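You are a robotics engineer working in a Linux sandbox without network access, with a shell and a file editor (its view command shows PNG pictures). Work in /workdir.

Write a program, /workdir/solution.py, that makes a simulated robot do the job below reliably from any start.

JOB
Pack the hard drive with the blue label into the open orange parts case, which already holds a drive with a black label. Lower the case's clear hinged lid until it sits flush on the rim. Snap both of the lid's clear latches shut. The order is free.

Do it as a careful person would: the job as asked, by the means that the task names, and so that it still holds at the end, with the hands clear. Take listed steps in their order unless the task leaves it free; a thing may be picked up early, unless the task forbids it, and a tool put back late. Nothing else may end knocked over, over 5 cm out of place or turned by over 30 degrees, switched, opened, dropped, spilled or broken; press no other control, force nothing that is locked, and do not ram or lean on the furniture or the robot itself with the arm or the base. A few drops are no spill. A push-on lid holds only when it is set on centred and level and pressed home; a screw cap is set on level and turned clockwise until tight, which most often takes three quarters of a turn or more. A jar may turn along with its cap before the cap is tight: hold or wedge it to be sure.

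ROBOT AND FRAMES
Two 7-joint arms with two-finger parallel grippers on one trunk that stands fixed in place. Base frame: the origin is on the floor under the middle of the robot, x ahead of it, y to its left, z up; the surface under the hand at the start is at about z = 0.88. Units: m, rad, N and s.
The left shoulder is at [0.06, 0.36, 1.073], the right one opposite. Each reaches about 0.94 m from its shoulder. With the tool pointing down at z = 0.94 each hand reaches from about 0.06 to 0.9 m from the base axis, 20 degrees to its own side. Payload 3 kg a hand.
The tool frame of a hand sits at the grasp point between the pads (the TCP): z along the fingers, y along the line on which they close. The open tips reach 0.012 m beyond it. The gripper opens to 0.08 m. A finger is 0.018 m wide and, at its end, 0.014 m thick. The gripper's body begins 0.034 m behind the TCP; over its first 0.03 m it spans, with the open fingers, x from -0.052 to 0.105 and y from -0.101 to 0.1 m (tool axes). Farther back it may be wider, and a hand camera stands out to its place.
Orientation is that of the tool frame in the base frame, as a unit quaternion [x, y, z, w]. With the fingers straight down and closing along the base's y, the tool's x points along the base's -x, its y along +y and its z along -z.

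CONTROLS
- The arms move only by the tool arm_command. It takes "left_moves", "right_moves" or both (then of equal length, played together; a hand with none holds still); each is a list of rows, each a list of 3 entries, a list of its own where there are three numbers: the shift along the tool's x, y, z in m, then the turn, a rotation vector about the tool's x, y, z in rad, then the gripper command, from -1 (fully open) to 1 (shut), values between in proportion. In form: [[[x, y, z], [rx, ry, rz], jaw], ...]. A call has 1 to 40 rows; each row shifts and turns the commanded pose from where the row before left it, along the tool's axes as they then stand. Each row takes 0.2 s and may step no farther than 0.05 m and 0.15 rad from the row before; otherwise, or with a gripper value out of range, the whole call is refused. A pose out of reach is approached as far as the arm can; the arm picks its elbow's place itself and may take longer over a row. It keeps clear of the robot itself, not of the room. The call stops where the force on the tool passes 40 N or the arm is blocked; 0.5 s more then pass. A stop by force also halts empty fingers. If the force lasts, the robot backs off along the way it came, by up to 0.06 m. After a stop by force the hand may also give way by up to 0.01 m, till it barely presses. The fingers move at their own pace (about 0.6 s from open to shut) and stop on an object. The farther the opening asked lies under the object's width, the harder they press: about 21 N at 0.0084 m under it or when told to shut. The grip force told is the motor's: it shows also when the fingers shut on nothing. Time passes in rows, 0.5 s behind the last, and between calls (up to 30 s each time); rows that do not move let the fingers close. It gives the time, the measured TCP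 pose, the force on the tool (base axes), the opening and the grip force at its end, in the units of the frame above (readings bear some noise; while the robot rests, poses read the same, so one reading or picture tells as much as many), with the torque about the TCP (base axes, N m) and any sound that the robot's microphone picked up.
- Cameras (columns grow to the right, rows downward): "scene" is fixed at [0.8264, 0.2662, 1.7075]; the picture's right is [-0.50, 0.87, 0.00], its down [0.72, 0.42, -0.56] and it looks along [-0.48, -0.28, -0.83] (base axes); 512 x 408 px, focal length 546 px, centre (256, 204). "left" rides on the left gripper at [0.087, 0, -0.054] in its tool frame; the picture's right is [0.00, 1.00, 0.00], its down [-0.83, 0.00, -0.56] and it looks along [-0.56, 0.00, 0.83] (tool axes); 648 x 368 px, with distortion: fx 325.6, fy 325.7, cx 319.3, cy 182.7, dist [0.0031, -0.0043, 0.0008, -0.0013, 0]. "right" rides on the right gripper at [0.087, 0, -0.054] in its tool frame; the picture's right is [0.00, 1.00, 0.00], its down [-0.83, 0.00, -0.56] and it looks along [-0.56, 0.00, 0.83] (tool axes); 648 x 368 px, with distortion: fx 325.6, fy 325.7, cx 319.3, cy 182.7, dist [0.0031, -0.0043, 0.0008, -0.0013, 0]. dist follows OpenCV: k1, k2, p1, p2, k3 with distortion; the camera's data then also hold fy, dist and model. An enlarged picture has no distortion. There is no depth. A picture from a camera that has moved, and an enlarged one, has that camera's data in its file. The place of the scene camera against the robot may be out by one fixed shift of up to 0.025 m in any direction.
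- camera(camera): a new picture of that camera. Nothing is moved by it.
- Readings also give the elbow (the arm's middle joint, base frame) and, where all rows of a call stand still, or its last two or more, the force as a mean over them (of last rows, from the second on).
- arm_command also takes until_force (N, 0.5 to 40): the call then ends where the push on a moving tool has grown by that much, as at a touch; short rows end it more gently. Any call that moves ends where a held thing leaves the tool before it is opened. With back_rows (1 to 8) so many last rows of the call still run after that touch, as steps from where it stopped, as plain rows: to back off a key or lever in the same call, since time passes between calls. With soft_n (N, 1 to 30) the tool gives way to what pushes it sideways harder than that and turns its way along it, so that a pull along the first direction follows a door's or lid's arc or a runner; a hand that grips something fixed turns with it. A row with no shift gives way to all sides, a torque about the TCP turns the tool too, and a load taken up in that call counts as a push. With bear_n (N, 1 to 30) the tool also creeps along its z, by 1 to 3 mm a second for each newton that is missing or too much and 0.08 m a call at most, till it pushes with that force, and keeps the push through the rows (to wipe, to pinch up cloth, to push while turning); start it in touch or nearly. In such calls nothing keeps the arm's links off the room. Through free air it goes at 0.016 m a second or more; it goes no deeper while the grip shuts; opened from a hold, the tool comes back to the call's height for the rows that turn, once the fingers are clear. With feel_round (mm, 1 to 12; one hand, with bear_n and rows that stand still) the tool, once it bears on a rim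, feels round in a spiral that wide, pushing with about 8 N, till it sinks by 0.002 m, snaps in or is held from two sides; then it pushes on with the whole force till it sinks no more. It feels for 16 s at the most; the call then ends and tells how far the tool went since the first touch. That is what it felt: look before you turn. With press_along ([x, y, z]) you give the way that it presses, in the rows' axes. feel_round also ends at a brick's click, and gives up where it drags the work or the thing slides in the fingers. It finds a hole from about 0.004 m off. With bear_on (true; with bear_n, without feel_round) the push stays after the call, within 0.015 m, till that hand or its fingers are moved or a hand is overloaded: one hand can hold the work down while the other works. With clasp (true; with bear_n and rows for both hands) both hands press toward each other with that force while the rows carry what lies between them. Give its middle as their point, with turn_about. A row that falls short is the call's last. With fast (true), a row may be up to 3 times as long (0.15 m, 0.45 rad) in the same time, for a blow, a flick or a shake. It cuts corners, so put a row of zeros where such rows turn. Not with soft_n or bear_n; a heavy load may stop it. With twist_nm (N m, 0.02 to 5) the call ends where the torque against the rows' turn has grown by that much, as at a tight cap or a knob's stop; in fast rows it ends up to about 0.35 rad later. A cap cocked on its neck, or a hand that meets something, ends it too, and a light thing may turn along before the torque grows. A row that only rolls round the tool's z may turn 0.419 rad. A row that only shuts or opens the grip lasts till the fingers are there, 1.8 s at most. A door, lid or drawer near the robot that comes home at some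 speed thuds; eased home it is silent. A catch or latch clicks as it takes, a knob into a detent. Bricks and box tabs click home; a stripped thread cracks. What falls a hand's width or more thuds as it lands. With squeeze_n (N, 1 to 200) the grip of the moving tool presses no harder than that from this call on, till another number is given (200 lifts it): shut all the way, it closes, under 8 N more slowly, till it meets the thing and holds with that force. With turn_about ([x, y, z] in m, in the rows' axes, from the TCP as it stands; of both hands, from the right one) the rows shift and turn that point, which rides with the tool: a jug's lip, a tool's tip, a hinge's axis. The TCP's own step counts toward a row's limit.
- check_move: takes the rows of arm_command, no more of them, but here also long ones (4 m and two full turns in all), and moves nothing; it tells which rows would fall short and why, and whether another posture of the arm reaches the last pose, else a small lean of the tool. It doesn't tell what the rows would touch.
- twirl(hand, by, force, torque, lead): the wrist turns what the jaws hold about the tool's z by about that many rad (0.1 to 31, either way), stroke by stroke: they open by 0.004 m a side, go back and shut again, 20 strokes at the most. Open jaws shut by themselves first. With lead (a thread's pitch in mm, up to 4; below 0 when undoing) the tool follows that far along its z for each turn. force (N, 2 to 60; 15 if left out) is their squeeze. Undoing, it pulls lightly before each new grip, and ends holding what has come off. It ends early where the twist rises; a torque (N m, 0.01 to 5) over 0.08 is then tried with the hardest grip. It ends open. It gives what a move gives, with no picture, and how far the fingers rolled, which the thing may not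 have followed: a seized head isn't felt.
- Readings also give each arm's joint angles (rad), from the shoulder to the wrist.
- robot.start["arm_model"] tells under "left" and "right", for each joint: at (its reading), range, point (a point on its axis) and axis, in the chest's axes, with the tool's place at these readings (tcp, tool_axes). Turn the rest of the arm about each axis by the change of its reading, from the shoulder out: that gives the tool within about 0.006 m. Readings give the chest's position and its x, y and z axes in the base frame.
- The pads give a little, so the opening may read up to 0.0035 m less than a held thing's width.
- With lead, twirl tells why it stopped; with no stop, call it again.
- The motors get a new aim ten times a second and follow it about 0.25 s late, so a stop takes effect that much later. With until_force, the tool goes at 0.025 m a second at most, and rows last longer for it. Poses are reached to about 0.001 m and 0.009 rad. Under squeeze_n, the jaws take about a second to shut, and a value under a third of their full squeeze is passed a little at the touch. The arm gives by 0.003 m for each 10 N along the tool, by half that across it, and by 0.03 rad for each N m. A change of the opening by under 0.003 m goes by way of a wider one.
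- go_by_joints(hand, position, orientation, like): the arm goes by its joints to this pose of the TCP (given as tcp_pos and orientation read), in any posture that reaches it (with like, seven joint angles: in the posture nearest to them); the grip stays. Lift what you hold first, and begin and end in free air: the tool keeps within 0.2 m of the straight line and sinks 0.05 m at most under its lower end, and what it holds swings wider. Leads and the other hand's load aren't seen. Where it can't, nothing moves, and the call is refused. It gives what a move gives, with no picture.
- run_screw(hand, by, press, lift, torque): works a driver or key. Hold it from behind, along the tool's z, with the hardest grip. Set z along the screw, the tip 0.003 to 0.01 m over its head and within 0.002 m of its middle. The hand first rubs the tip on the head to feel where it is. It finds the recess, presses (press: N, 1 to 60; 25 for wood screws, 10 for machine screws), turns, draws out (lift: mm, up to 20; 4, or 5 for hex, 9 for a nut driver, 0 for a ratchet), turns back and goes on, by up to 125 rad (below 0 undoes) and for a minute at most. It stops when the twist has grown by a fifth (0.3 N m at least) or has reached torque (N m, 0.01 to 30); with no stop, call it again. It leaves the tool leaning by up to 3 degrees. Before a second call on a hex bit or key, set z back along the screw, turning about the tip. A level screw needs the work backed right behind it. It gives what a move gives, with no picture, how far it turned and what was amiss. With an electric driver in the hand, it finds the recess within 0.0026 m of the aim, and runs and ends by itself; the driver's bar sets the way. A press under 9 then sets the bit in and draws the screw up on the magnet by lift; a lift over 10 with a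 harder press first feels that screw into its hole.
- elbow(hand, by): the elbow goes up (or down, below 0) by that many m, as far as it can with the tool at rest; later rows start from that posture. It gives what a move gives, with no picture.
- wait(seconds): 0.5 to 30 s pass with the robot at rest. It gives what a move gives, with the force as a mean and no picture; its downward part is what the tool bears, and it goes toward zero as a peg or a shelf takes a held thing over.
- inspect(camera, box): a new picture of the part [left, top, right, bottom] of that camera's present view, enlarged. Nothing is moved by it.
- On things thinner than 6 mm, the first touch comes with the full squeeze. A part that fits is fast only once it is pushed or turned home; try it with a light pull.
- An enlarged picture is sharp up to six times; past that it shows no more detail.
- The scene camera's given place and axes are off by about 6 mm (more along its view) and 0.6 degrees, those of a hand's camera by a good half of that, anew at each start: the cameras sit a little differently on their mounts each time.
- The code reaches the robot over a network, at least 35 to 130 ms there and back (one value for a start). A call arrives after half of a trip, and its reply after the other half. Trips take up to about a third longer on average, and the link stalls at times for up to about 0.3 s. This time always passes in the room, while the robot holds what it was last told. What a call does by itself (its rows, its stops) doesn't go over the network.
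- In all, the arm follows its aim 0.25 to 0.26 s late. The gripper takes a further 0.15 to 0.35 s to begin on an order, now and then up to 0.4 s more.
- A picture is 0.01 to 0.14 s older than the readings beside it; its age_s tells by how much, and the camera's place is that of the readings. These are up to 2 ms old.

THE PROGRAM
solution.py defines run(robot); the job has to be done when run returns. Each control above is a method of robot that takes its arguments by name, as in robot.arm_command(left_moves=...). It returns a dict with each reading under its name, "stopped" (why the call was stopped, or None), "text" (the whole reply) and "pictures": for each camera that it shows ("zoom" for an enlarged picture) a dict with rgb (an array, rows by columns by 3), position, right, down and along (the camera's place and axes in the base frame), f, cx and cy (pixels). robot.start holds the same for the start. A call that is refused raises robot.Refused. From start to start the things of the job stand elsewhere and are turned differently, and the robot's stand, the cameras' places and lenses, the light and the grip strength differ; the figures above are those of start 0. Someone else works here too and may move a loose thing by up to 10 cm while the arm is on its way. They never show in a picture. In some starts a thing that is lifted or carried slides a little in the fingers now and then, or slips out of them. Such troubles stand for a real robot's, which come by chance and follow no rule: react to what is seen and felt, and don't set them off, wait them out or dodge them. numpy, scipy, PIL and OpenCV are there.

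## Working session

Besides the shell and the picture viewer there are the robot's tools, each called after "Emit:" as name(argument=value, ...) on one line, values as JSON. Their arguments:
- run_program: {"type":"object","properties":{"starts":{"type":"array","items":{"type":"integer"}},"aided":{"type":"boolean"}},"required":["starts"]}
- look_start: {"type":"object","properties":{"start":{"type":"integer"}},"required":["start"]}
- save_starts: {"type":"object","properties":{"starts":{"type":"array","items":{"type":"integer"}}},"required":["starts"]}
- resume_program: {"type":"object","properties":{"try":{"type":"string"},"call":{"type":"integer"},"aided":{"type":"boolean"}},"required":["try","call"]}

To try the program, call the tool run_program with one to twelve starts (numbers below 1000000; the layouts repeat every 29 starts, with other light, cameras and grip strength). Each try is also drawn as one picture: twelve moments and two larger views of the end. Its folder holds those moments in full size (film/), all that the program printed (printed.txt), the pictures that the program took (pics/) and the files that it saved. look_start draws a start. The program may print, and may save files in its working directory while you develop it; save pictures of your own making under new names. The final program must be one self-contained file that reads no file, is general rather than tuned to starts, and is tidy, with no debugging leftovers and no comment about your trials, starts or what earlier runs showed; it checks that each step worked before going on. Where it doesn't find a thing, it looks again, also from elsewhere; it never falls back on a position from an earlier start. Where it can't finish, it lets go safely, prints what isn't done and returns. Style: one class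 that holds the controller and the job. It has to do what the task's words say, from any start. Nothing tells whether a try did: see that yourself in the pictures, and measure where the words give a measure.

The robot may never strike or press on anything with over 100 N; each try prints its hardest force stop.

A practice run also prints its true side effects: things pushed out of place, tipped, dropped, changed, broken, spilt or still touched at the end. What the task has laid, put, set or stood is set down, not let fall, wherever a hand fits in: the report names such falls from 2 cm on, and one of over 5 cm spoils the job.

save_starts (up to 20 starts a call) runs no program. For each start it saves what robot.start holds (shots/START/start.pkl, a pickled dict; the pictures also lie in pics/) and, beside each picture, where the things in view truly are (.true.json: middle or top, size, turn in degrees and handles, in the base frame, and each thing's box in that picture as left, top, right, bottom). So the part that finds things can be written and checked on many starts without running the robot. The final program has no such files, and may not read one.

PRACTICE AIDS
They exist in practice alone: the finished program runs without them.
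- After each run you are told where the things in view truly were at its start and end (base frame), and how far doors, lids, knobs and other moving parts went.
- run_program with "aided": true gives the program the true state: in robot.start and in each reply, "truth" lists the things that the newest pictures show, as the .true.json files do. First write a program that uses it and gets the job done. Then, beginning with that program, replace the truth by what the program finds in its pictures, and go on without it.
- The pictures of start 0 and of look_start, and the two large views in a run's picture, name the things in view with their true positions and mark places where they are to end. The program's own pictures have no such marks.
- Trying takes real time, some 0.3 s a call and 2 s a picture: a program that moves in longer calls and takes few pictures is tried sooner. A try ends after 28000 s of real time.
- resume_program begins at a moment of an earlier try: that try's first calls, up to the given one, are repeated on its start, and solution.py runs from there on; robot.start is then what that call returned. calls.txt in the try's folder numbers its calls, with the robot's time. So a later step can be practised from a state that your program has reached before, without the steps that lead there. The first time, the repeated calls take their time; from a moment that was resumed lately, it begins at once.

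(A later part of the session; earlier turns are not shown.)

View /workdir/pics/v.png

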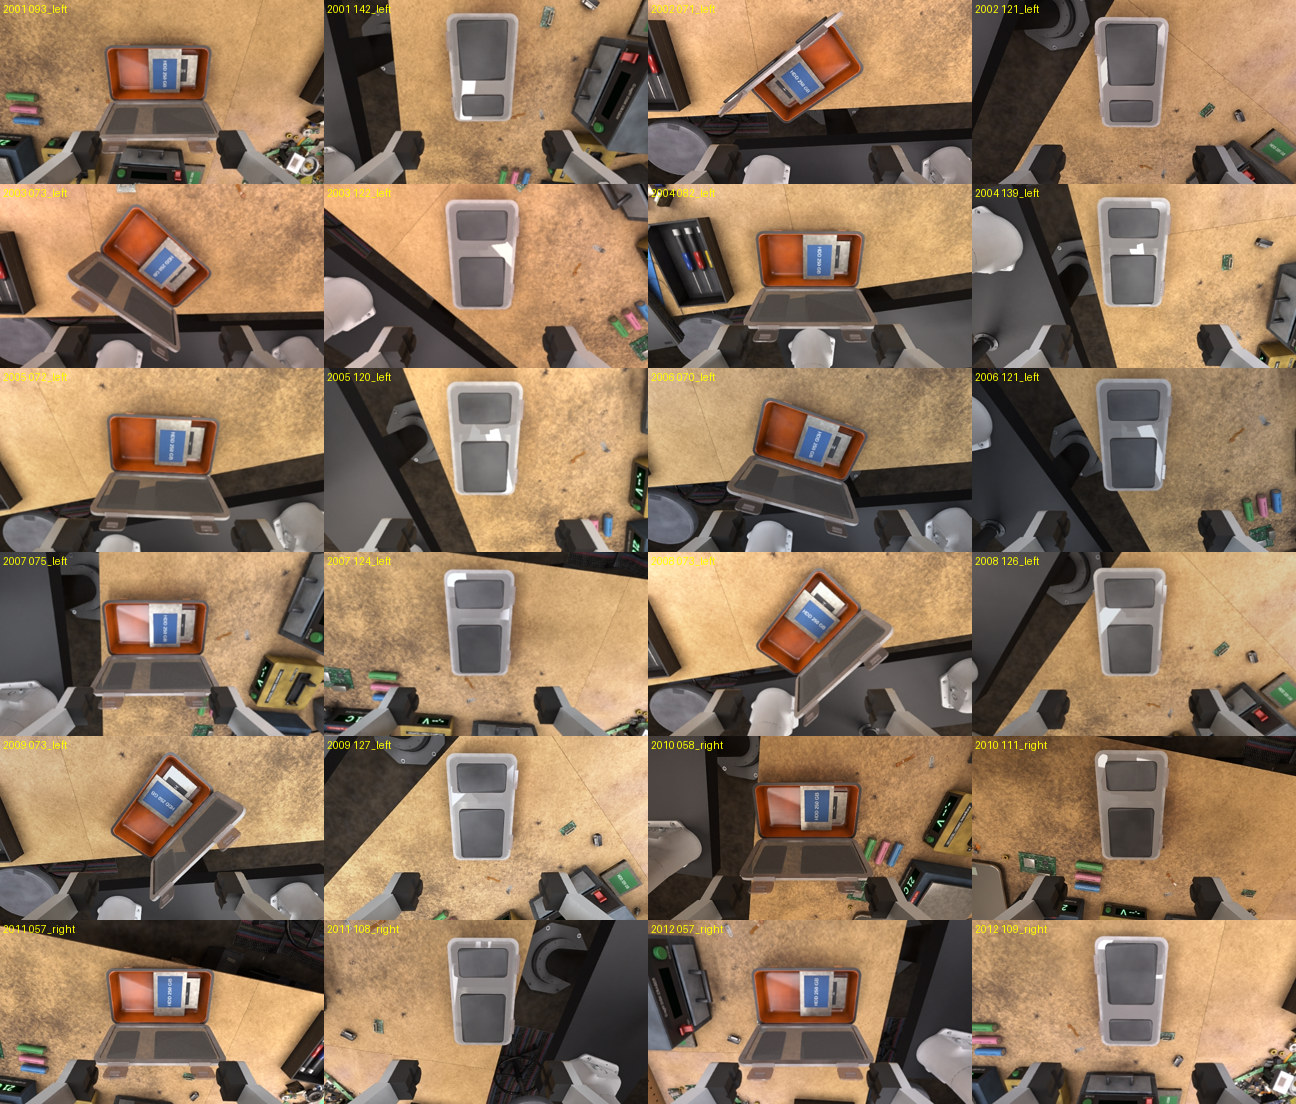

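Emit:
run_program(starts=[2013,2014,2015,2016,2017,2018,2019,2020,2021])

```text
start 2013: the program ran to its end; ended at 119 s after 95 calls; force stops 0; side effects: none; picture: runs/053_start2013/film.png
truly, at the start (base frame, m): hard drive middle [0.457, -0.174, 0.885], turned 50.0 degrees; orange parts case top [0.476, 0.172, 0.883], turned 126.0 degrees; parts case lid middle [0.426, 0.136, 0.988], turned to 92.0 degrees (shut 0.0, open 92.0); left case latch middle [0.46, 0.087, 1.064], turned to 80.0 degrees (shut 0.0, open 80.0); right case latch middle [0.389, 0.186, 1.064], turned to 80.0 degrees (shut 0.0, open 80.0); precision screwdriver middle [0.48, 0.521, 0.891], turned -93.0 degrees; parts case middle [0.478, 0.173, 0.903], turned 126.0 degrees; disk eraser switch middle [0.757, 0.206, 0.974], turned to -22.0 degrees (shut -22.0, open 22.0); precision screwdriver middle [0.481, 0.547, 0.891], turned -93.0 degrees; board fragment middle [0.65, 0.25, 0.884], turned -90.0 degrees; screwdriver tray middle [0.482, 0.559, 0.9], turned -93.0 degrees; hard drive middle [0.497, 0.143, 0.889], turned 126.0 degrees; plastic offcut middle [0.577, 0.601, 0.922], turned -145.0 degrees; precision screwdriver middle [0.483, 0.573, 0.891], turned -93.0 degrees; board fragment middle [0.618, 0.557, 0.896], turned 131.0 degrees; monitor socket middle [0.72, 0.285, 0.886], turned -23.0 degrees
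truly, at the end (base frame, m): parts case lid middle [0.474, 0.17, 0.932], turned to -0.0 degrees (shut 0.0, open 92.0); left case latch middle [0.56, 0.158, 0.917], turned to -0.0 degrees (shut 0.0, open 80.0); right case latch middle [0.488, 0.257, 0.917], turned to -0.0 degrees (shut 0.0, open 80.0); parts case middle [0.476, 0.172, 0.903], turned 126.0 degrees; board fragment middle [0.65, 0.25, 0.884], turned -90.0 degrees; disk eraser switch middle [0.757, 0.206, 0.974], turned to -22.0 degrees (shut -22.0, open 22.0); flex offcut middle [0.639, 0.03, 0.888], turned 44.0 degrees; erase button middle [0.761, 0.076, 0.977], slid to -0.0 (shut 0.0, open 0.003); monitor socket middle [0.72, 0.285, 0.886], turned -23.0 degrees; steel bracket middle [0.695, 0.039, 0.884], turned 111.0 degrees; disk eraser drawer middle [0.811, 0.14, 0.909], slid to 0.0 (shut 0.0, open 0.125)
truly, parts that move: parts case lid turns from 0 (shut) to 92 (open) degrees: 92 at the start, -0 to 92 on the way, -0 at the end; left case latch turns from 0 (shut) to 80 (open) degrees: 80 at the start, -0 to 80 on the way, -0 at the end; right case latch turns from 0 (shut) to 80 (open) degrees: 80 at the start, -0 to 80 on the way, -0 at the end; disk eraser switch turns from -22 (shut) to 22 (open) degrees: -22 at the start, -22 to -22 on the way, -22 at the end; laptop lid turns from 0 (shut) to 120 (open) degrees: -0 at the start, -0 to -0 on the way, -0 at the end; erase button slides from 0 (shut) to 3 (open) mm: -0 at the start, -0 to -0 on the way, -0 at the end; disk eraser drawer slides from 0 (shut) to 125 (open) mm: 0 at the start, 0 to 0 on the way, 0 at the end; cell tester spring contact slides from 0 (shut) to 11 (open) mm: -0 at the start, -0 to -0 on the way, -0 at the end
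The drive is packed, the lid is flush and both latches are shut.

start 2014: the program ran to its end; ended at 143 s after 97 calls; force stops 0; side effects: none; picture: runs/053_start2014/film.png
truly, at the start (base frame, m): hard drive middle [0.518, -0.398, 0.885], turned 72.0 degrees; orange parts case top [0.496, 0.033, 0.883], turned 149.0 degrees; parts case lid middle [0.465, -0.02, 0.988], turned to 92.0 degrees (shut 0.0, open 92.0); left case latch middle [0.516, -0.052, 1.064], turned to 80.0 degrees (shut 0.0, open 80.0); right case latch middle [0.411, 0.01, 1.064], turned to 80.0 degrees (shut 0.0, open 80.0); parts case middle [0.497, 0.035, 0.903], turned 149.0 degrees; hard drive middle [0.527, 0.015, 0.889], turned 149.0 degrees; disk eraser switch middle [0.807, 0.206, 0.974], turned to -22.0 degrees (shut -22.0, open 22.0); board fragment middle [0.7, 0.25, 0.884], turned -90.0 degrees; erase button middle [0.811, 0.076, 0.977], slid to -0.0 (shut 0.0, open 0.003); lithium cell middle [0.685, -0.18, 0.889], turned -90.0 degrees
truly, at the end (base frame, m): parts case lid middle [0.496, 0.032, 0.932], turned to -0.0 degrees (shut 0.0, open 92.0); left case latch middle [0.579, 0.056, 0.917], turned to -0.0 degrees (shut 0.0, open 80.0); right case latch middle [0.473, 0.117, 0.917], turned to 0.1 degrees (shut 0.0, open 80.0); parts case middle [0.497, 0.034, 0.903], turned 150.0 degrees; flex offcut middle [0.689, 0.03, 0.888], turned 44.0 degrees; erase button middle [0.811, 0.076, 0.977], slid to -0.0 (shut 0.0, open 0.003); steel bracket middle [0.745, 0.039, 0.884], turned 111.0 degrees; lithium cell middle [0.685, -0.18, 0.889], turned -90.0 degrees; board fragment middle [0.7, 0.25, 0.884], turned -90.0 degrees; disk eraser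 switch middle [0.807, 0.206, 0.974], turned to -22.0 degrees (shut -22.0, open 22.0); lithium cell middle [0.719, -0.18, 0.889], turned -90.0 degrees; test button middle [0.801, -0.116, 0.909], slid to -0.0 (shut 0.0, open 0.003); lithium cell middle [0.753, -0.18, 0.889], turned -90.0 degrees
truly, parts that move: parts case lid turns from 0 (shut) to 92 (open) degrees: 92 at the start, -0 to 92 on the way, -0 at the end; left case latch turns from 0 (shut) to 80 (open) degrees: 80 at the start, -0 to 80 on the way, -0 at the end; right case latch turns from 0 (shut) to 80 (open) degrees: 80 at the start, 0.1 to 80 on the way, 0.1 at the end; disk eraser switch turns from -22 (shut) to 22 (open) degrees: -22 at the start, -22 to -22 on the way, -22 at the end; erase button slides from 0 (shut) to 3 (open) mm: -0 at the start, -0 to -0 on the way, -0 at the end; preheater dial turns from 0 (shut) to 120 (open) degrees: 0 at the start, 0 to 0 on the way, 0 at the end; scrap scale tare button slides from 0 (shut) to 2 (open) mm: -0 at the start, -0 to -0 on the way, -0 at the end; test button slides from 0 (shut) to 3 (open) mm: -0 at the start, -0 to -0 on the way, -0 at the end
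The drive is packed, the lid is flush and both latches are shut.

start 2015: the program ran to its end; ended at 143 s after 109 calls; force stops 0; side effects: none; picture: runs/053_start2015/film.png
truly, at the start (base frame, m): hard drive middle [0.431, -0.066, 0.885], turned -12.0 degrees; orange parts case top [0.427, 0.162, 0.883], turned 54.0 degrees; parts case lid middle [0.377, 0.198, 0.988], turned to 92.0 degrees (shut 0.0, open 92.0); left case latch middle [0.341, 0.151, 1.064], turned to 80.0 degrees (shut 0.0, open 80.0); right case latch middle [0.413, 0.249, 1.064], turned to 80.0 degrees (shut 0.0, open 80.0); precision screwdriver middle [0.43, 0.571, 0.891], turned -93.0 degrees; plastic offcut middle [0.527, 0.651, 0.922], turned -145.0 degrees; precision screwdriver middle [0.431, 0.597, 0.891], turned -93.0 degrees; screwdriver tray middle [0.432, 0.609, 0.9], turned -93.0 degrees; precision screwdriver middle [0.433, 0.623, 0.891], turned -93.0 degrees; board fragment middle [0.568, 0.607, 0.896], turned 131.0 degrees; erase button middle [0.711, 0.126, 0.977], slid to -0.0 (shut 0.0, open 0.003); flex offcut middle [0.589, 0.08, 0.888], turned 44.0 degrees; lithium cell middle [0.585, -0.13, 0.889], turned -90.0 degrees; choke coil middle [0.6, 0.601, 0.886], turned -180.0 degrees; hard drive middle [0.406, 0.133, 0.889], turned 54.0 degrees
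truly, at the end (base frame, m): hard drive middle [0.413, 0.148, 0.898], turned -37.0 degrees; orange parts case top [0.426, 0.164, 0.883], turned 53.0 degrees; parts case lid middle [0.426, 0.164, 0.932], turned to -0.0 degrees (shut 0.0, open 92.0); left case latch middle [0.439, 0.078, 0.917], turned to -0.0 degrees (shut 0.0, open 80.0); right case latch middle [0.513, 0.176, 0.917], turned to -0.0 degrees (shut 0.0, open 80.0); parts case middle [0.427, 0.162, 0.903], turned 53.0 degrees; hard drive middle [0.404, 0.135, 0.889], turned 53.0 degrees; screwdriver tray middle [0.432, 0.609, 0.9], turned -93.0 degrees; antenna lead middle [0.363, 0.708, 0.868]; precision screwdriver middle [0.43, 0.571, 0.891], turned -93.0 degrees; precision screwdriver middle [0.431, 0.597, 0.891], turned -93.0 degrees; precision screwdriver middle [0.433, 0.623, 0.891], turned -93.0 degrees; flex offcut middle [0.589, 0.08, 0.888], turned 44.0 degrees; erase button middle [0.711, 0.126, 0.977], slid to -0.0 (shut 0.0, open 0.003); board fragment middle [0.6, 0.3, 0.884], turned -90.0 degrees; steel bracket middle [0.645, 0.089, 0.884], turned 111.0 degrees
truly, parts that move: parts case lid turns from 0 (shut) to 92 (open) degrees: 92 at the start, -0 to 92 on the way, -0 at the end; left case latch turns from 0 (shut) to 80 (open) degrees: 80 at the start, -0 to 80 on the way, -0 at the end; right case latch turns from 0 (shut) to 80 (open) degrees: 80 at the start, -0 to 80 on the way, -0 at the end; erase button slides from 0 (shut) to 3 (open) mm: -0 at the start, -0 to -0 on the way, -0 at the end; laptop lid turns from 0 (shut) to 120 (open) degrees: -0 at the start, -0 to -0 on the way, -0 at the end; disk eraser switch turns from -22 (shut) to 22 (open) degrees: -22 at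 the start, -22 to -22 on the way, -22 at the end; disk eraser drawer slides from 0 (shut) to 125 (open) mm: 0 at the start, 0 to 0 on the way, 0 at the end; cell tester spring contact slides from 0 (shut) to 11 (open) mm: -0 at the start, -0 to -0 on the way, -0 at the end
The drive is packed, the lid is flush and both latches are shut.

start 2016: the program ran to its end; ended at 149 s after 116 calls; force stops 0; side effects: none; picture: runs/053_start2016/film.png
truly, at the start (base frame, m): hard drive middle [0.456, -0.17, 0.885], turned -113.0 degrees; orange parts case top [0.564, 0.26, 0.883], turned -94.0 degrees; parts case lid middle [0.626, 0.256, 0.988], turned to 92.0 degrees (shut 0.0, open 92.0); left case latch middle [0.631, 0.316, 1.064], turned to 80.0 degrees (shut 0.0, open 80.0); right case latch middle [0.623, 0.194, 1.064], turned to 80.0 degrees (shut 0.0, open 80.0); erase button middle [0.761, 0.076, 0.977], slid to -0.0 (shut 0.0, open 0.003); flex offcut middle [0.639, 0.03, 0.888], turned 44.0 degrees; steel bracket middle [0.695, 0.039, 0.884], turned 111.0 degrees; disk eraser switch middle [0.757, 0.206, 0.974], turned to -22.0 degrees (shut -22.0, open 22.0); parts case middle [0.562, 0.26, 0.903], turned -94.0 degrees; lithium cell middle [0.635, -0.18, 0.889], turned -90.0 degrees; precision screwdriver middle [0.48, 0.521, 0.891], turned -93.0 degrees; lithium cell middle [0.669, -0.18, 0.889], turned -90.0 degrees; test button middle [0.751, -0.116, 0.909], slid to -0.0 (shut 0.0, open 0.003); screwdriver tray middle [0.482, 0.559, 0.9], turned -93.0 degrees; hard drive middle [0.566, 0.296, 0.889], turned -94.0 degrees
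truly, at the end (base frame, m): parts case lid middle [0.566, 0.26, 0.932], turned to -0.0 degrees (shut 0.0, open 92.0); left case latch middle [0.507, 0.323, 0.917], turned to -0.0 degrees (shut 0.0, open 80.0); right case latch middle [0.501, 0.201, 0.917], turned to -0.0 degrees (shut 0.0, open 80.0); parts case middle [0.564, 0.26, 0.903], turned -93.0 degrees; disk eraser switch middle [0.757, 0.206, 0.974], turned to -22.0 degrees (shut -22.0, open 22.0); board fragment middle [0.65, 0.25, 0.884], turned -90.0 degrees; monitor socket middle [0.72, 0.285, 0.886], turned -23.0 degrees; erase button middle [0.761, 0.076, 0.977], slid to -0.0 (shut 0.0, open 0.003); disk eraser drawer middle [0.811, 0.14, 0.909], slid to 0.0 (shut 0.0, open 0.125); flex offcut middle [0.639, 0.03, 0.888], turned 44.0 degrees; precision screwdriver middle [0.481, 0.547, 0.891], turned -93.0 degrees; choke coil middle [0.686, 0.517, 0.883], turned 98.0 degrees; board fragment middle [0.618, 0.557, 0.896], turned 131.0 degrees; sensor strip board middle [0.774, 0.46, 0.889], turned 132.0 degrees; steel bracket middle [0.695, 0.039, 0.884], turned 111.0 degrees; display module middle [0.747, 0.531, 0.92], turned -114.0 degrees
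truly, parts that move: parts case lid turns from 0 (shut) to 92 (open) degrees: 92 at the start, -0 to 92 on the way, -0 at the end; left case latch turns from 0 (shut) to 80 (open) degrees: 80 at the start, -0 to 80 on the way, -0 at the end; right case latch turns from 0 (shut) to 80 (open) degrees: 80 at the start, 0 to 80 on the way, -0 at the end; erase button slides from 0 (shut) to 3 (open) mm: -0 at the start, -0 to -0 on the way, -0 at the end; disk eraser switch turns from -22 (shut) to 22 (open) degrees: -22 at the start, -22 to -22 on the way, -22 at the end; test button slides from 0 (shut) to 3 (open) mm: -0 at the start, -0 to -0 on the way, -0 at the end; laptop lid turns from 0 (shut) to 120 (open) degrees: -0 at the start, -0 to -0 on the way, -0 at the end; disk eraser drawer slides from 0 (shut) to 125 (open) mm: 0 at the start, 0 to 0 on the way, 0 at the end
The drive is packed, the lid is flush and both latches are shut.

start 2017: the program ran to its end; ended at 143 s after 110 calls; force stops 0; side effects: none; picture: runs/053_start2017/film.png
truly, at the start (base frame, m): hard drive middle [0.364, -0.36, 0.885], turned 88.0 degrees; orange parts case top [0.418, -0.123, 0.883], turned 13.0 degrees; parts case lid middle [0.404, -0.063, 0.988], turned to 92.0 degrees (shut 0.0, open 92.0); left case latch middle [0.345, -0.076, 1.064], turned to 80.0 degrees (shut 0.0, open 80.0); right case latch middle [0.464, -0.048, 1.064], turned to 80.0 degrees (shut 0.0, open 80.0); erase button middle [0.711, 0.026, 0.977], slid to -0.0 (shut 0.0, open 0.003); disk eraser switch middle [0.707, 0.156, 0.974], turned to -22.0 degrees (shut -22.0, open 22.0); flex offcut middle [0.589, -0.02, 0.888], turned 44.0 degrees; parts case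 middle [0.419, -0.125, 0.903], turned 13.0 degrees; hard drive middle [0.383, -0.131, 0.889], turned 13.0 degrees; steel bracket middle [0.645, -0.011, 0.884], turned 111.0 degrees; lithium cell middle [0.585, -0.23, 0.889], turned -90.0 degrees; board fragment middle [0.6, 0.2, 0.884], turned -90.0 degrees
truly, at the end (base frame, m): parts case lid middle [0.416, -0.116, 0.932], turned to -0.0 degrees (shut 0.0, open 92.0); left case latch middle [0.375, -0.192, 0.917], turned to -0.0 degrees (shut 0.0, open 80.0); right case latch middle [0.492, -0.158, 0.917], turned to -0.0 degrees (shut 0.0, open 80.0); parts case middle [0.416, -0.118, 0.903], turned 16.0 degrees; hard drive middle [0.381, -0.126, 0.889], turned 16.0 degrees; screwdriver tray middle [0.432, 0.509, 0.9], turned -93.0 degrees; precision screwdriver middle [0.433, 0.523, 0.891], turned -93.0 degrees; laptop lid middle [0.331, 0.793, 0.912], turned to -0.0 degrees (shut 0.0, open 120.0); laptop middle [0.334, 0.793, 0.894], turned -86.0 degrees; lithium cell middle [0.585, -0.23, 0.889], turned -90.0 degrees; flex offcut middle [0.589, -0.02, 0.888], turned 44.0 degrees; lithium cell middle [0.619, -0.23, 0.889], turned -90.0 degrees; lithium cell middle [0.653, -0.23, 0.889], turned -90.0 degrees; steel bracket middle [0.645, -0.011, 0.884], turned 111.0 degrees; erase button middle [0.711, 0.026, 0.977], slid to -0.0 (shut 0.0, open 0.003); test button middle [0.701, -0.166, 0.909], slid to -0.0 (shut 0.0, open 0.003)
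truly, parts that move: parts case lid turns from 0 (shut) to 92 (open) degrees: 92 at the start, -0 to 92 on the way, -0 at the end; left case latch turns from 0 (shut) to 80 (open) degrees: 80 at the start, -0 to 80 on the way, -0 at the end; right case latch turns from 0 (shut) to 80 (open) degrees: 80 at the start, -0 to 80 on the way, -0 at the end; erase button slides from 0 (shut) to 3 (open) mm: -0 at the start, -0 to -0 on the way, -0 at the end; disk eraser switch turns from -22 (shut) to 22 (open) degrees: -22 at the start, -22 to -22 on the way, -22 at the end; laptop lid turns from 0 (shut) to 120 (open) degrees: -0 at the start, -0 to -0 on the way, -0 at the end; test button slides from 0 (shut) to 3 (open) mm: -0 at the start, -0 to -0 on the way, -0 at the end; preheater dial turns from 0 (shut) to 120 (open) degrees: 0 at the start, 0 to 0 on the way, 0 at the end
The drive is packed, the lid is flush and both latches are shut.

start 2018: the program ran to its end; ended at 145 s after 106 calls; force stops 0; side effects: none; picture: runs/053_start2018/film.png
truly, at the start (base frame, m): hard drive middle [0.504, -0.385, 0.885], turned -127.0 degrees; orange parts case top [0.491, -0.048, 0.883], turned -83.0 degrees; parts case lid middle [0.552, -0.041, 0.988], turned to 92.0 degrees (shut 0.0, open 92.0); left case latch middle [0.547, 0.019, 1.064], turned to 80.0 degrees (shut 0.0, open 80.0); right case latch middle [0.561, -0.102, 1.064], turned to 80.0 degrees (shut 0.0, open 80.0); disk eraser switch middle [0.757, 0.206, 0.974], turned to -22.0 degrees (shut -22.0, open 22.0); erase button middle [0.761, 0.076, 0.977], slid to -0.0 (shut 0.0, open 0.003); board fragment middle [0.65, 0.25, 0.884], turned -90.0 degrees; monitor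 socket middle [0.72, 0.285, 0.886], turned -23.0 degrees; disk eraser drawer middle [0.811, 0.14, 0.909], slid to 0.0 (shut 0.0, open 0.125); disk eraser middle [0.88, 0.14, 0.945], turned -90.0 degrees; steel bracket middle [0.695, 0.039, 0.884], turned 111.0 degrees; flex offcut middle [0.639, 0.03, 0.888], turned 44.0 degrees; lithium cell middle [0.635, -0.18, 0.889], turned -90.0 degrees; hard drive middle [0.87, 0.275, 0.885], turned 0.0 degrees; cell tester spring contact middle [0.83, -0.037, 0.944], slid to -0.0 (shut 0.0, open 0.011)
truly, at the end (base frame, m): parts case lid middle [0.494, -0.048, 0.932], turned to -0.0 degrees (shut 0.0, open 92.0); left case latch middle [0.426, 0.005, 0.917], turned to -0.0 degrees (shut 0.0, open 80.0); right case latch middle [0.44, -0.117, 0.917], turned to -0.0 degrees (shut 0.0, open 80.0); parts case middle [0.492, -0.048, 0.903], turned -83.0 degrees; flex offcut middle [0.639, 0.03, 0.888], turned 44.0 degrees; lithium cell middle [0.635, -0.18, 0.889], turned -90.0 degrees; steel bracket middle [0.695, 0.039, 0.884], turned 111.0 degrees; lithium cell middle [0.669, -0.18, 0.889], turned -90.0 degrees; test button middle [0.751, -0.116, 0.909], slid to -0.0 (shut 0.0, open 0.003); lithium cell middle [0.703, -0.18, 0.889], turned -90.0 degrees; cell tester spring contact middle [0.83, -0.037, 0.944], slid to -0.0 (shut 0.0, open 0.011); cell tester middle [0.82, -0.07, 0.912], turned -90.0 degrees; board fragment middle [0.65, 0.25, 0.884], turned -90.0 degrees; router board middle [0.66, -0.31, 0.887], turned -90.0 degrees; disk eraser drawer middle [0.811, 0.14, 0.909], slid to 0.0 (shut 0.0, open 0.125)
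truly, parts that move: parts case lid turns from 0 (shut) to 92 (open) degrees: 92 at the start, -0 to 92 on the way, -0 at the end; left case latch turns from 0 (shut) to 80 (open) degrees: 80 at the start, -0 to 80 on the way, -0 at the end; right case latch turns from 0 (shut) to 80 (open) degrees: 80 at the start, -0 to 80 on the way, -0 at the end; disk eraser switch turns from -22 (shut) to 22 (open) degrees: -22 at the start, -22 to -22 on the way, -22 at the end; erase button slides from 0 (shut) to 3 (open) mm: -0 at the start, -0 to -0 on the way, -0 at the end; disk eraser drawer slides from 0 (shut) to 125 (open) mm: 0 at the start, 0 to 0 on the way, 0 at the end; cell tester spring contact slides from 0 (shut) to 11 (open) mm: -0 at the start, -0 to -0 on the way, -0 at the end; laptop lid turns from 0 (shut) to 120 (open) degrees: -0 at the start, -0 to -0 on the way, -0 at the end
The drive is packed, the lid is flush and both latches are shut.

start 2019: the program ran to its end; ended at 133 s after 98 calls; force stops 0; side effects: none; picture: runs/053_start2019/film.png
truly, at the start (base frame, m): hard drive middle [0.462, -0.252, 0.885], turned 114.0 degrees; orange parts case top [0.515, 0.297, 0.883], turned -115.0 degrees; parts case lid middle [0.571, 0.271, 0.988], turned to 92.0 degrees (shut 0.0, open 92.0); left case latch middle [0.597, 0.325, 1.064], turned to 80.0 degrees (shut 0.0, open 80.0); right case latch middle [0.546, 0.214, 1.064], turned to 80.0 degrees (shut 0.0, open 80.0); parts case middle [0.513, 0.298, 0.903], turned -115.0 degrees; hard drive middle [0.53, 0.33, 0.889], turned -115.0 degrees
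truly, at the end (base frame, m): parts case lid middle [0.52, 0.295, 0.932], turned to -0.0 degrees (shut 0.0, open 92.0); left case latch middle [0.49, 0.375, 0.917], turned to 0.0 degrees (shut 0.0, open 80.0); right case latch middle [0.438, 0.265, 0.917], turned to -0.0 degrees (shut 0.0, open 80.0); parts case middle [0.518, 0.296, 0.903], turned -115.0 degrees; board fragment middle [0.7, 0.3, 0.884], turned -90.0 degrees; monitor socket middle [0.77, 0.335, 0.886], turned -23.0 degrees; flex offcut middle [0.689, 0.08, 0.888], turned 44.0 degrees; screwdriver tray middle [0.532, 0.609, 0.9], turned -93.0 degrees; steel bracket middle [0.745, 0.089, 0.884], turned 111.0 degrees; disk eraser drawer middle [0.861, 0.19, 0.909], slid to 0.0 (shut 0.0, open 0.125)
truly, parts that move: parts case lid turns from 0 (shut) to 92 (open) degrees: 92 at the start, -0 to 92 on the way, -0 at the end; left case latch turns from 0 (shut) to 80 (open) degrees: 80 at the start, 0 to 80 on the way, 0 at the end; right case latch turns from 0 (shut) to 80 (open) degrees: 80 at the start, -0 to 80 on the way, -0 at the end; laptop lid turns from 0 (shut) to 120 (open) degrees: -0 at the start, -0 to -0 on the way, -0 at the end; disk eraser switch turns from -22 (shut) to 22 (open) degrees: -22 at the start, -22 to -22 on the way, -22 at the end; erase button slides from 0 (shut) to 3 (open) mm: -0 at the start, -0 to -0 on the way, -0 at the end; disk eraser drawer slides from 0 (shut) to 125 (open) mm: 0 at the start, 0 to 0 on the way, 0 at the end; scrap scale tare button slides from 0 (shut) to 2 (open) mm: -0 at the start, -0 to -0 on the way, -0 at the end
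The drive is packed, the lid is flush and both latches are shut.

start 2020: the program ran to its end; ended at 145 s after 104 calls; force stops 0; side effects: none; picture: runs/053_start2020/film.png
truly, at the start (base frame, m): hard drive middle [0.505, -0.21, 0.885], turned -172.0 degrees; orange parts case top [0.487, 0.028, 0.883], turned 127.0 degrees; parts case lid middle [0.438, -0.009, 0.988], turned to 92.0 degrees (shut 0.0, open 92.0); left case latch middle [0.473, -0.058, 1.064], turned to 80.0 degrees (shut 0.0, open 80.0); right case latch middle [0.4, 0.04, 1.064], turned to 80.0 degrees (shut 0.0, open 80.0); lithium cell middle [0.635, -0.18, 0.889], turned -90.0 degrees; lithium cell middle [0.669, -0.18, 0.889], turned -90.0 degrees; lithium cell middle [0.703, -0.18, 0.889], turned -90.0 degrees; router board middle [0.66, -0.31, 0.887], turned -90.0 degrees; test button middle [0.751, -0.116, 0.909], slid to -0.0 (shut 0.0, open 0.003); preheater dial middle [0.744, -0.326, 0.91], turned to 0.0 degrees (shut 0.0, open 120.0); parts case middle [0.489, 0.029, 0.903], turned 127.0 degrees; choke coil middle [0.65, -0.385, 0.883], turned 86.0 degrees; hard drive middle [0.509, -0.001, 0.889], turned 127.0 degrees; board preheater middle [0.84, -0.27, 0.916], turned -90.0 degrees; cell tester spring contact middle [0.83, -0.037, 0.944], slid to -0.0 (shut 0.0, open 0.011)
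truly, at the end (base frame, m): parts case lid middle [0.487, 0.028, 0.932], turned to -0.0 degrees (shut 0.0, open 92.0); left case latch middle [0.573, 0.019, 0.917], turned to 0.1 degrees (shut 0.0, open 80.0); right case latch middle [0.498, 0.115, 0.917], turned to 0.1 degrees (shut 0.0, open 80.0); parts case middle [0.489, 0.03, 0.903], turned 128.0 degrees; flex offcut middle [0.639, 0.03, 0.888], turned 44.0 degrees; erase button middle [0.761, 0.076, 0.977], slid to -0.0 (shut 0.0, open 0.003); steel bracket middle [0.695, 0.039, 0.884], turned 111.0 degrees; lithium cell middle [0.635, -0.18, 0.889], turned -90.0 degrees; board fragment middle [0.65, 0.25, 0.884], turned -90.0 degrees; lithium cell middle [0.669, -0.18, 0.889], turned -90.0 degrees; test button middle [0.751, -0.116, 0.909], slid to -0.0 (shut 0.0, open 0.003); lithium cell middle [0.703, -0.18, 0.889], turned -90.0 degrees; disk eraser drawer middle [0.811, 0.14, 0.909], slid to 0.0 (shut 0.0, open 0.125); cell tester middle [0.82, -0.07, 0.912], turned -90.0 degrees
truly, parts that move: parts case lid turns from 0 (shut) to 92 (open) degrees: 92 at the start, -0 to 92 on the way, -0 at the end; left case latch turns from 0 (shut) to 80 (open) degrees: 80 at the start, 0.1 to 80 on the way, 0.1 at the end; right case latch turns from 0 (shut) to 80 (open) degrees: 80 at the start, 0.1 to 80 on the way, 0.1 at the end; test button slides from 0 (shut) to 3 (open) mm: -0 at the start, -0 to -0 on the way, -0 at the end; preheater dial turns from 0 (shut) to 120 (open) degrees: 0 at the start, 0 to 0 on the way, 0 at the end; cell tester spring contact slides from 0 (shut) to 11 (open) mm: -0 at the start, -0 to -0 on the way, -0 at the end; erase button slides from 0 (shut) to 3 (open) mm: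 -0 at the start, -0 to -0 on the way, -0 at the end; disk eraser switch turns from -22 (shut) to 22 (open) degrees: -22 at the start, -22 to -22 on the way, -22 at the end
The drive is packed, the lid is flush and both latches are shut.

start 2021: the program ran to its end; ended at 119 s after 92 calls; force stops 0; side effects: none; picture: runs/053_start2021/film.png
truly, at the start (base frame, m): hard drive middle [0.403, -0.072, 0.885], turned -177.0 degrees; orange parts case top [0.485, 0.218, 0.883], turned -54.0 degrees; parts case lid middle [0.535, 0.254, 0.988], turned to 92.0 degrees (shut 0.0, open 92.0); left case latch middle [0.501, 0.303, 1.064], turned to 80.0 degrees (shut 0.0, open 80.0); right case latch middle [0.572, 0.204, 1.064], turned to 80.0 degrees (shut 0.0, open 80.0); screwdriver tray middle [0.482, 0.559, 0.9], turned -93.0 degrees; precision screwdriver middle [0.48, 0.521, 0.891], turned -93.0 degrees; precision screwdriver middle [0.481, 0.547, 0.891], turned -93.0 degrees; precision screwdriver middle [0.483, 0.573, 0.891], turned -93.0 degrees; plastic offcut middle [0.577, 0.601, 0.922], turned -145.0 degrees; board fragment middle [0.618, 0.557, 0.896], turned 131.0 degrees; antenna lead middle [0.413, 0.658, 0.868]; antenna lead middle [0.393, 0.664, 0.87]; tuner can middle [0.635, 0.584, 0.888], turned -86.0 degrees; erase button middle [0.761, 0.076, 0.977], slid to -0.0 (shut 0.0, open 0.003); capacitor middle [0.643, 0.563, 0.885], turned 83.0 degrees
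truly, at the end (base frame, m): parts case lid middle [0.488, 0.22, 0.932], turned to -0.0 degrees (shut 0.0, open 92.0); left case latch middle [0.402, 0.232, 0.917], turned to -0.0 degrees (shut 0.0, open 80.0); right case latch middle [0.475, 0.133, 0.917], turned to -0.0 degrees (shut 0.0, open 80.0); parts case middle [0.486, 0.219, 0.903], turned -54.0 degrees; board fragment middle [0.65, 0.25, 0.884], turned -90.0 degrees; monitor socket middle [0.72, 0.285, 0.886], turned -23.0 degrees; erase button middle [0.761, 0.076, 0.977], slid to -0.0 (shut 0.0, open 0.003); flex offcut middle [0.639, 0.03, 0.888], turned 44.0 degrees; steel bracket middle [0.695, 0.039, 0.884], turned 111.0 degrees; disk eraser drawer middle [0.811, 0.14, 0.909], slid to 0.0 (shut 0.0, open 0.125)
truly, parts that move: parts case lid turns from 0 (shut) to 92 (open) degrees: 92 at the start, -0 to 92 on the way, -0 at the end; left case latch turns from 0 (shut) to 80 (open) degrees: 80 at the start, -0 to 80 on the way, -0 at the end; right case latch turns from 0 (shut) to 80 (open) degrees: 80 at the start, -0 to 80 on the way, -0 at the end; erase button slides from 0 (shut) to 3 (open) mm: -0 at the start, -0 to -0 on the way, -0 at the end; laptop lid turns from 0 (shut) to 120 (open) degrees: -0 at the start, -0 to -0 on the way, -0 at the end; disk eraser drawer slides from 0 (shut) to 125 (open) mm: 0 at the start, 0 to 0 on the way, 0 at the end; disk eraser switch turns from -22 (shut) to 22 (open) degrees: -22 at the start, -22 to -22 on the way, -22 at the end; test button slides from 0 (shut) to 3 (open) mm: -0 at the start, -0 to -0 on the way, -0 at the end
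The drive is packed, the lid is flush and both latches are shut.
```

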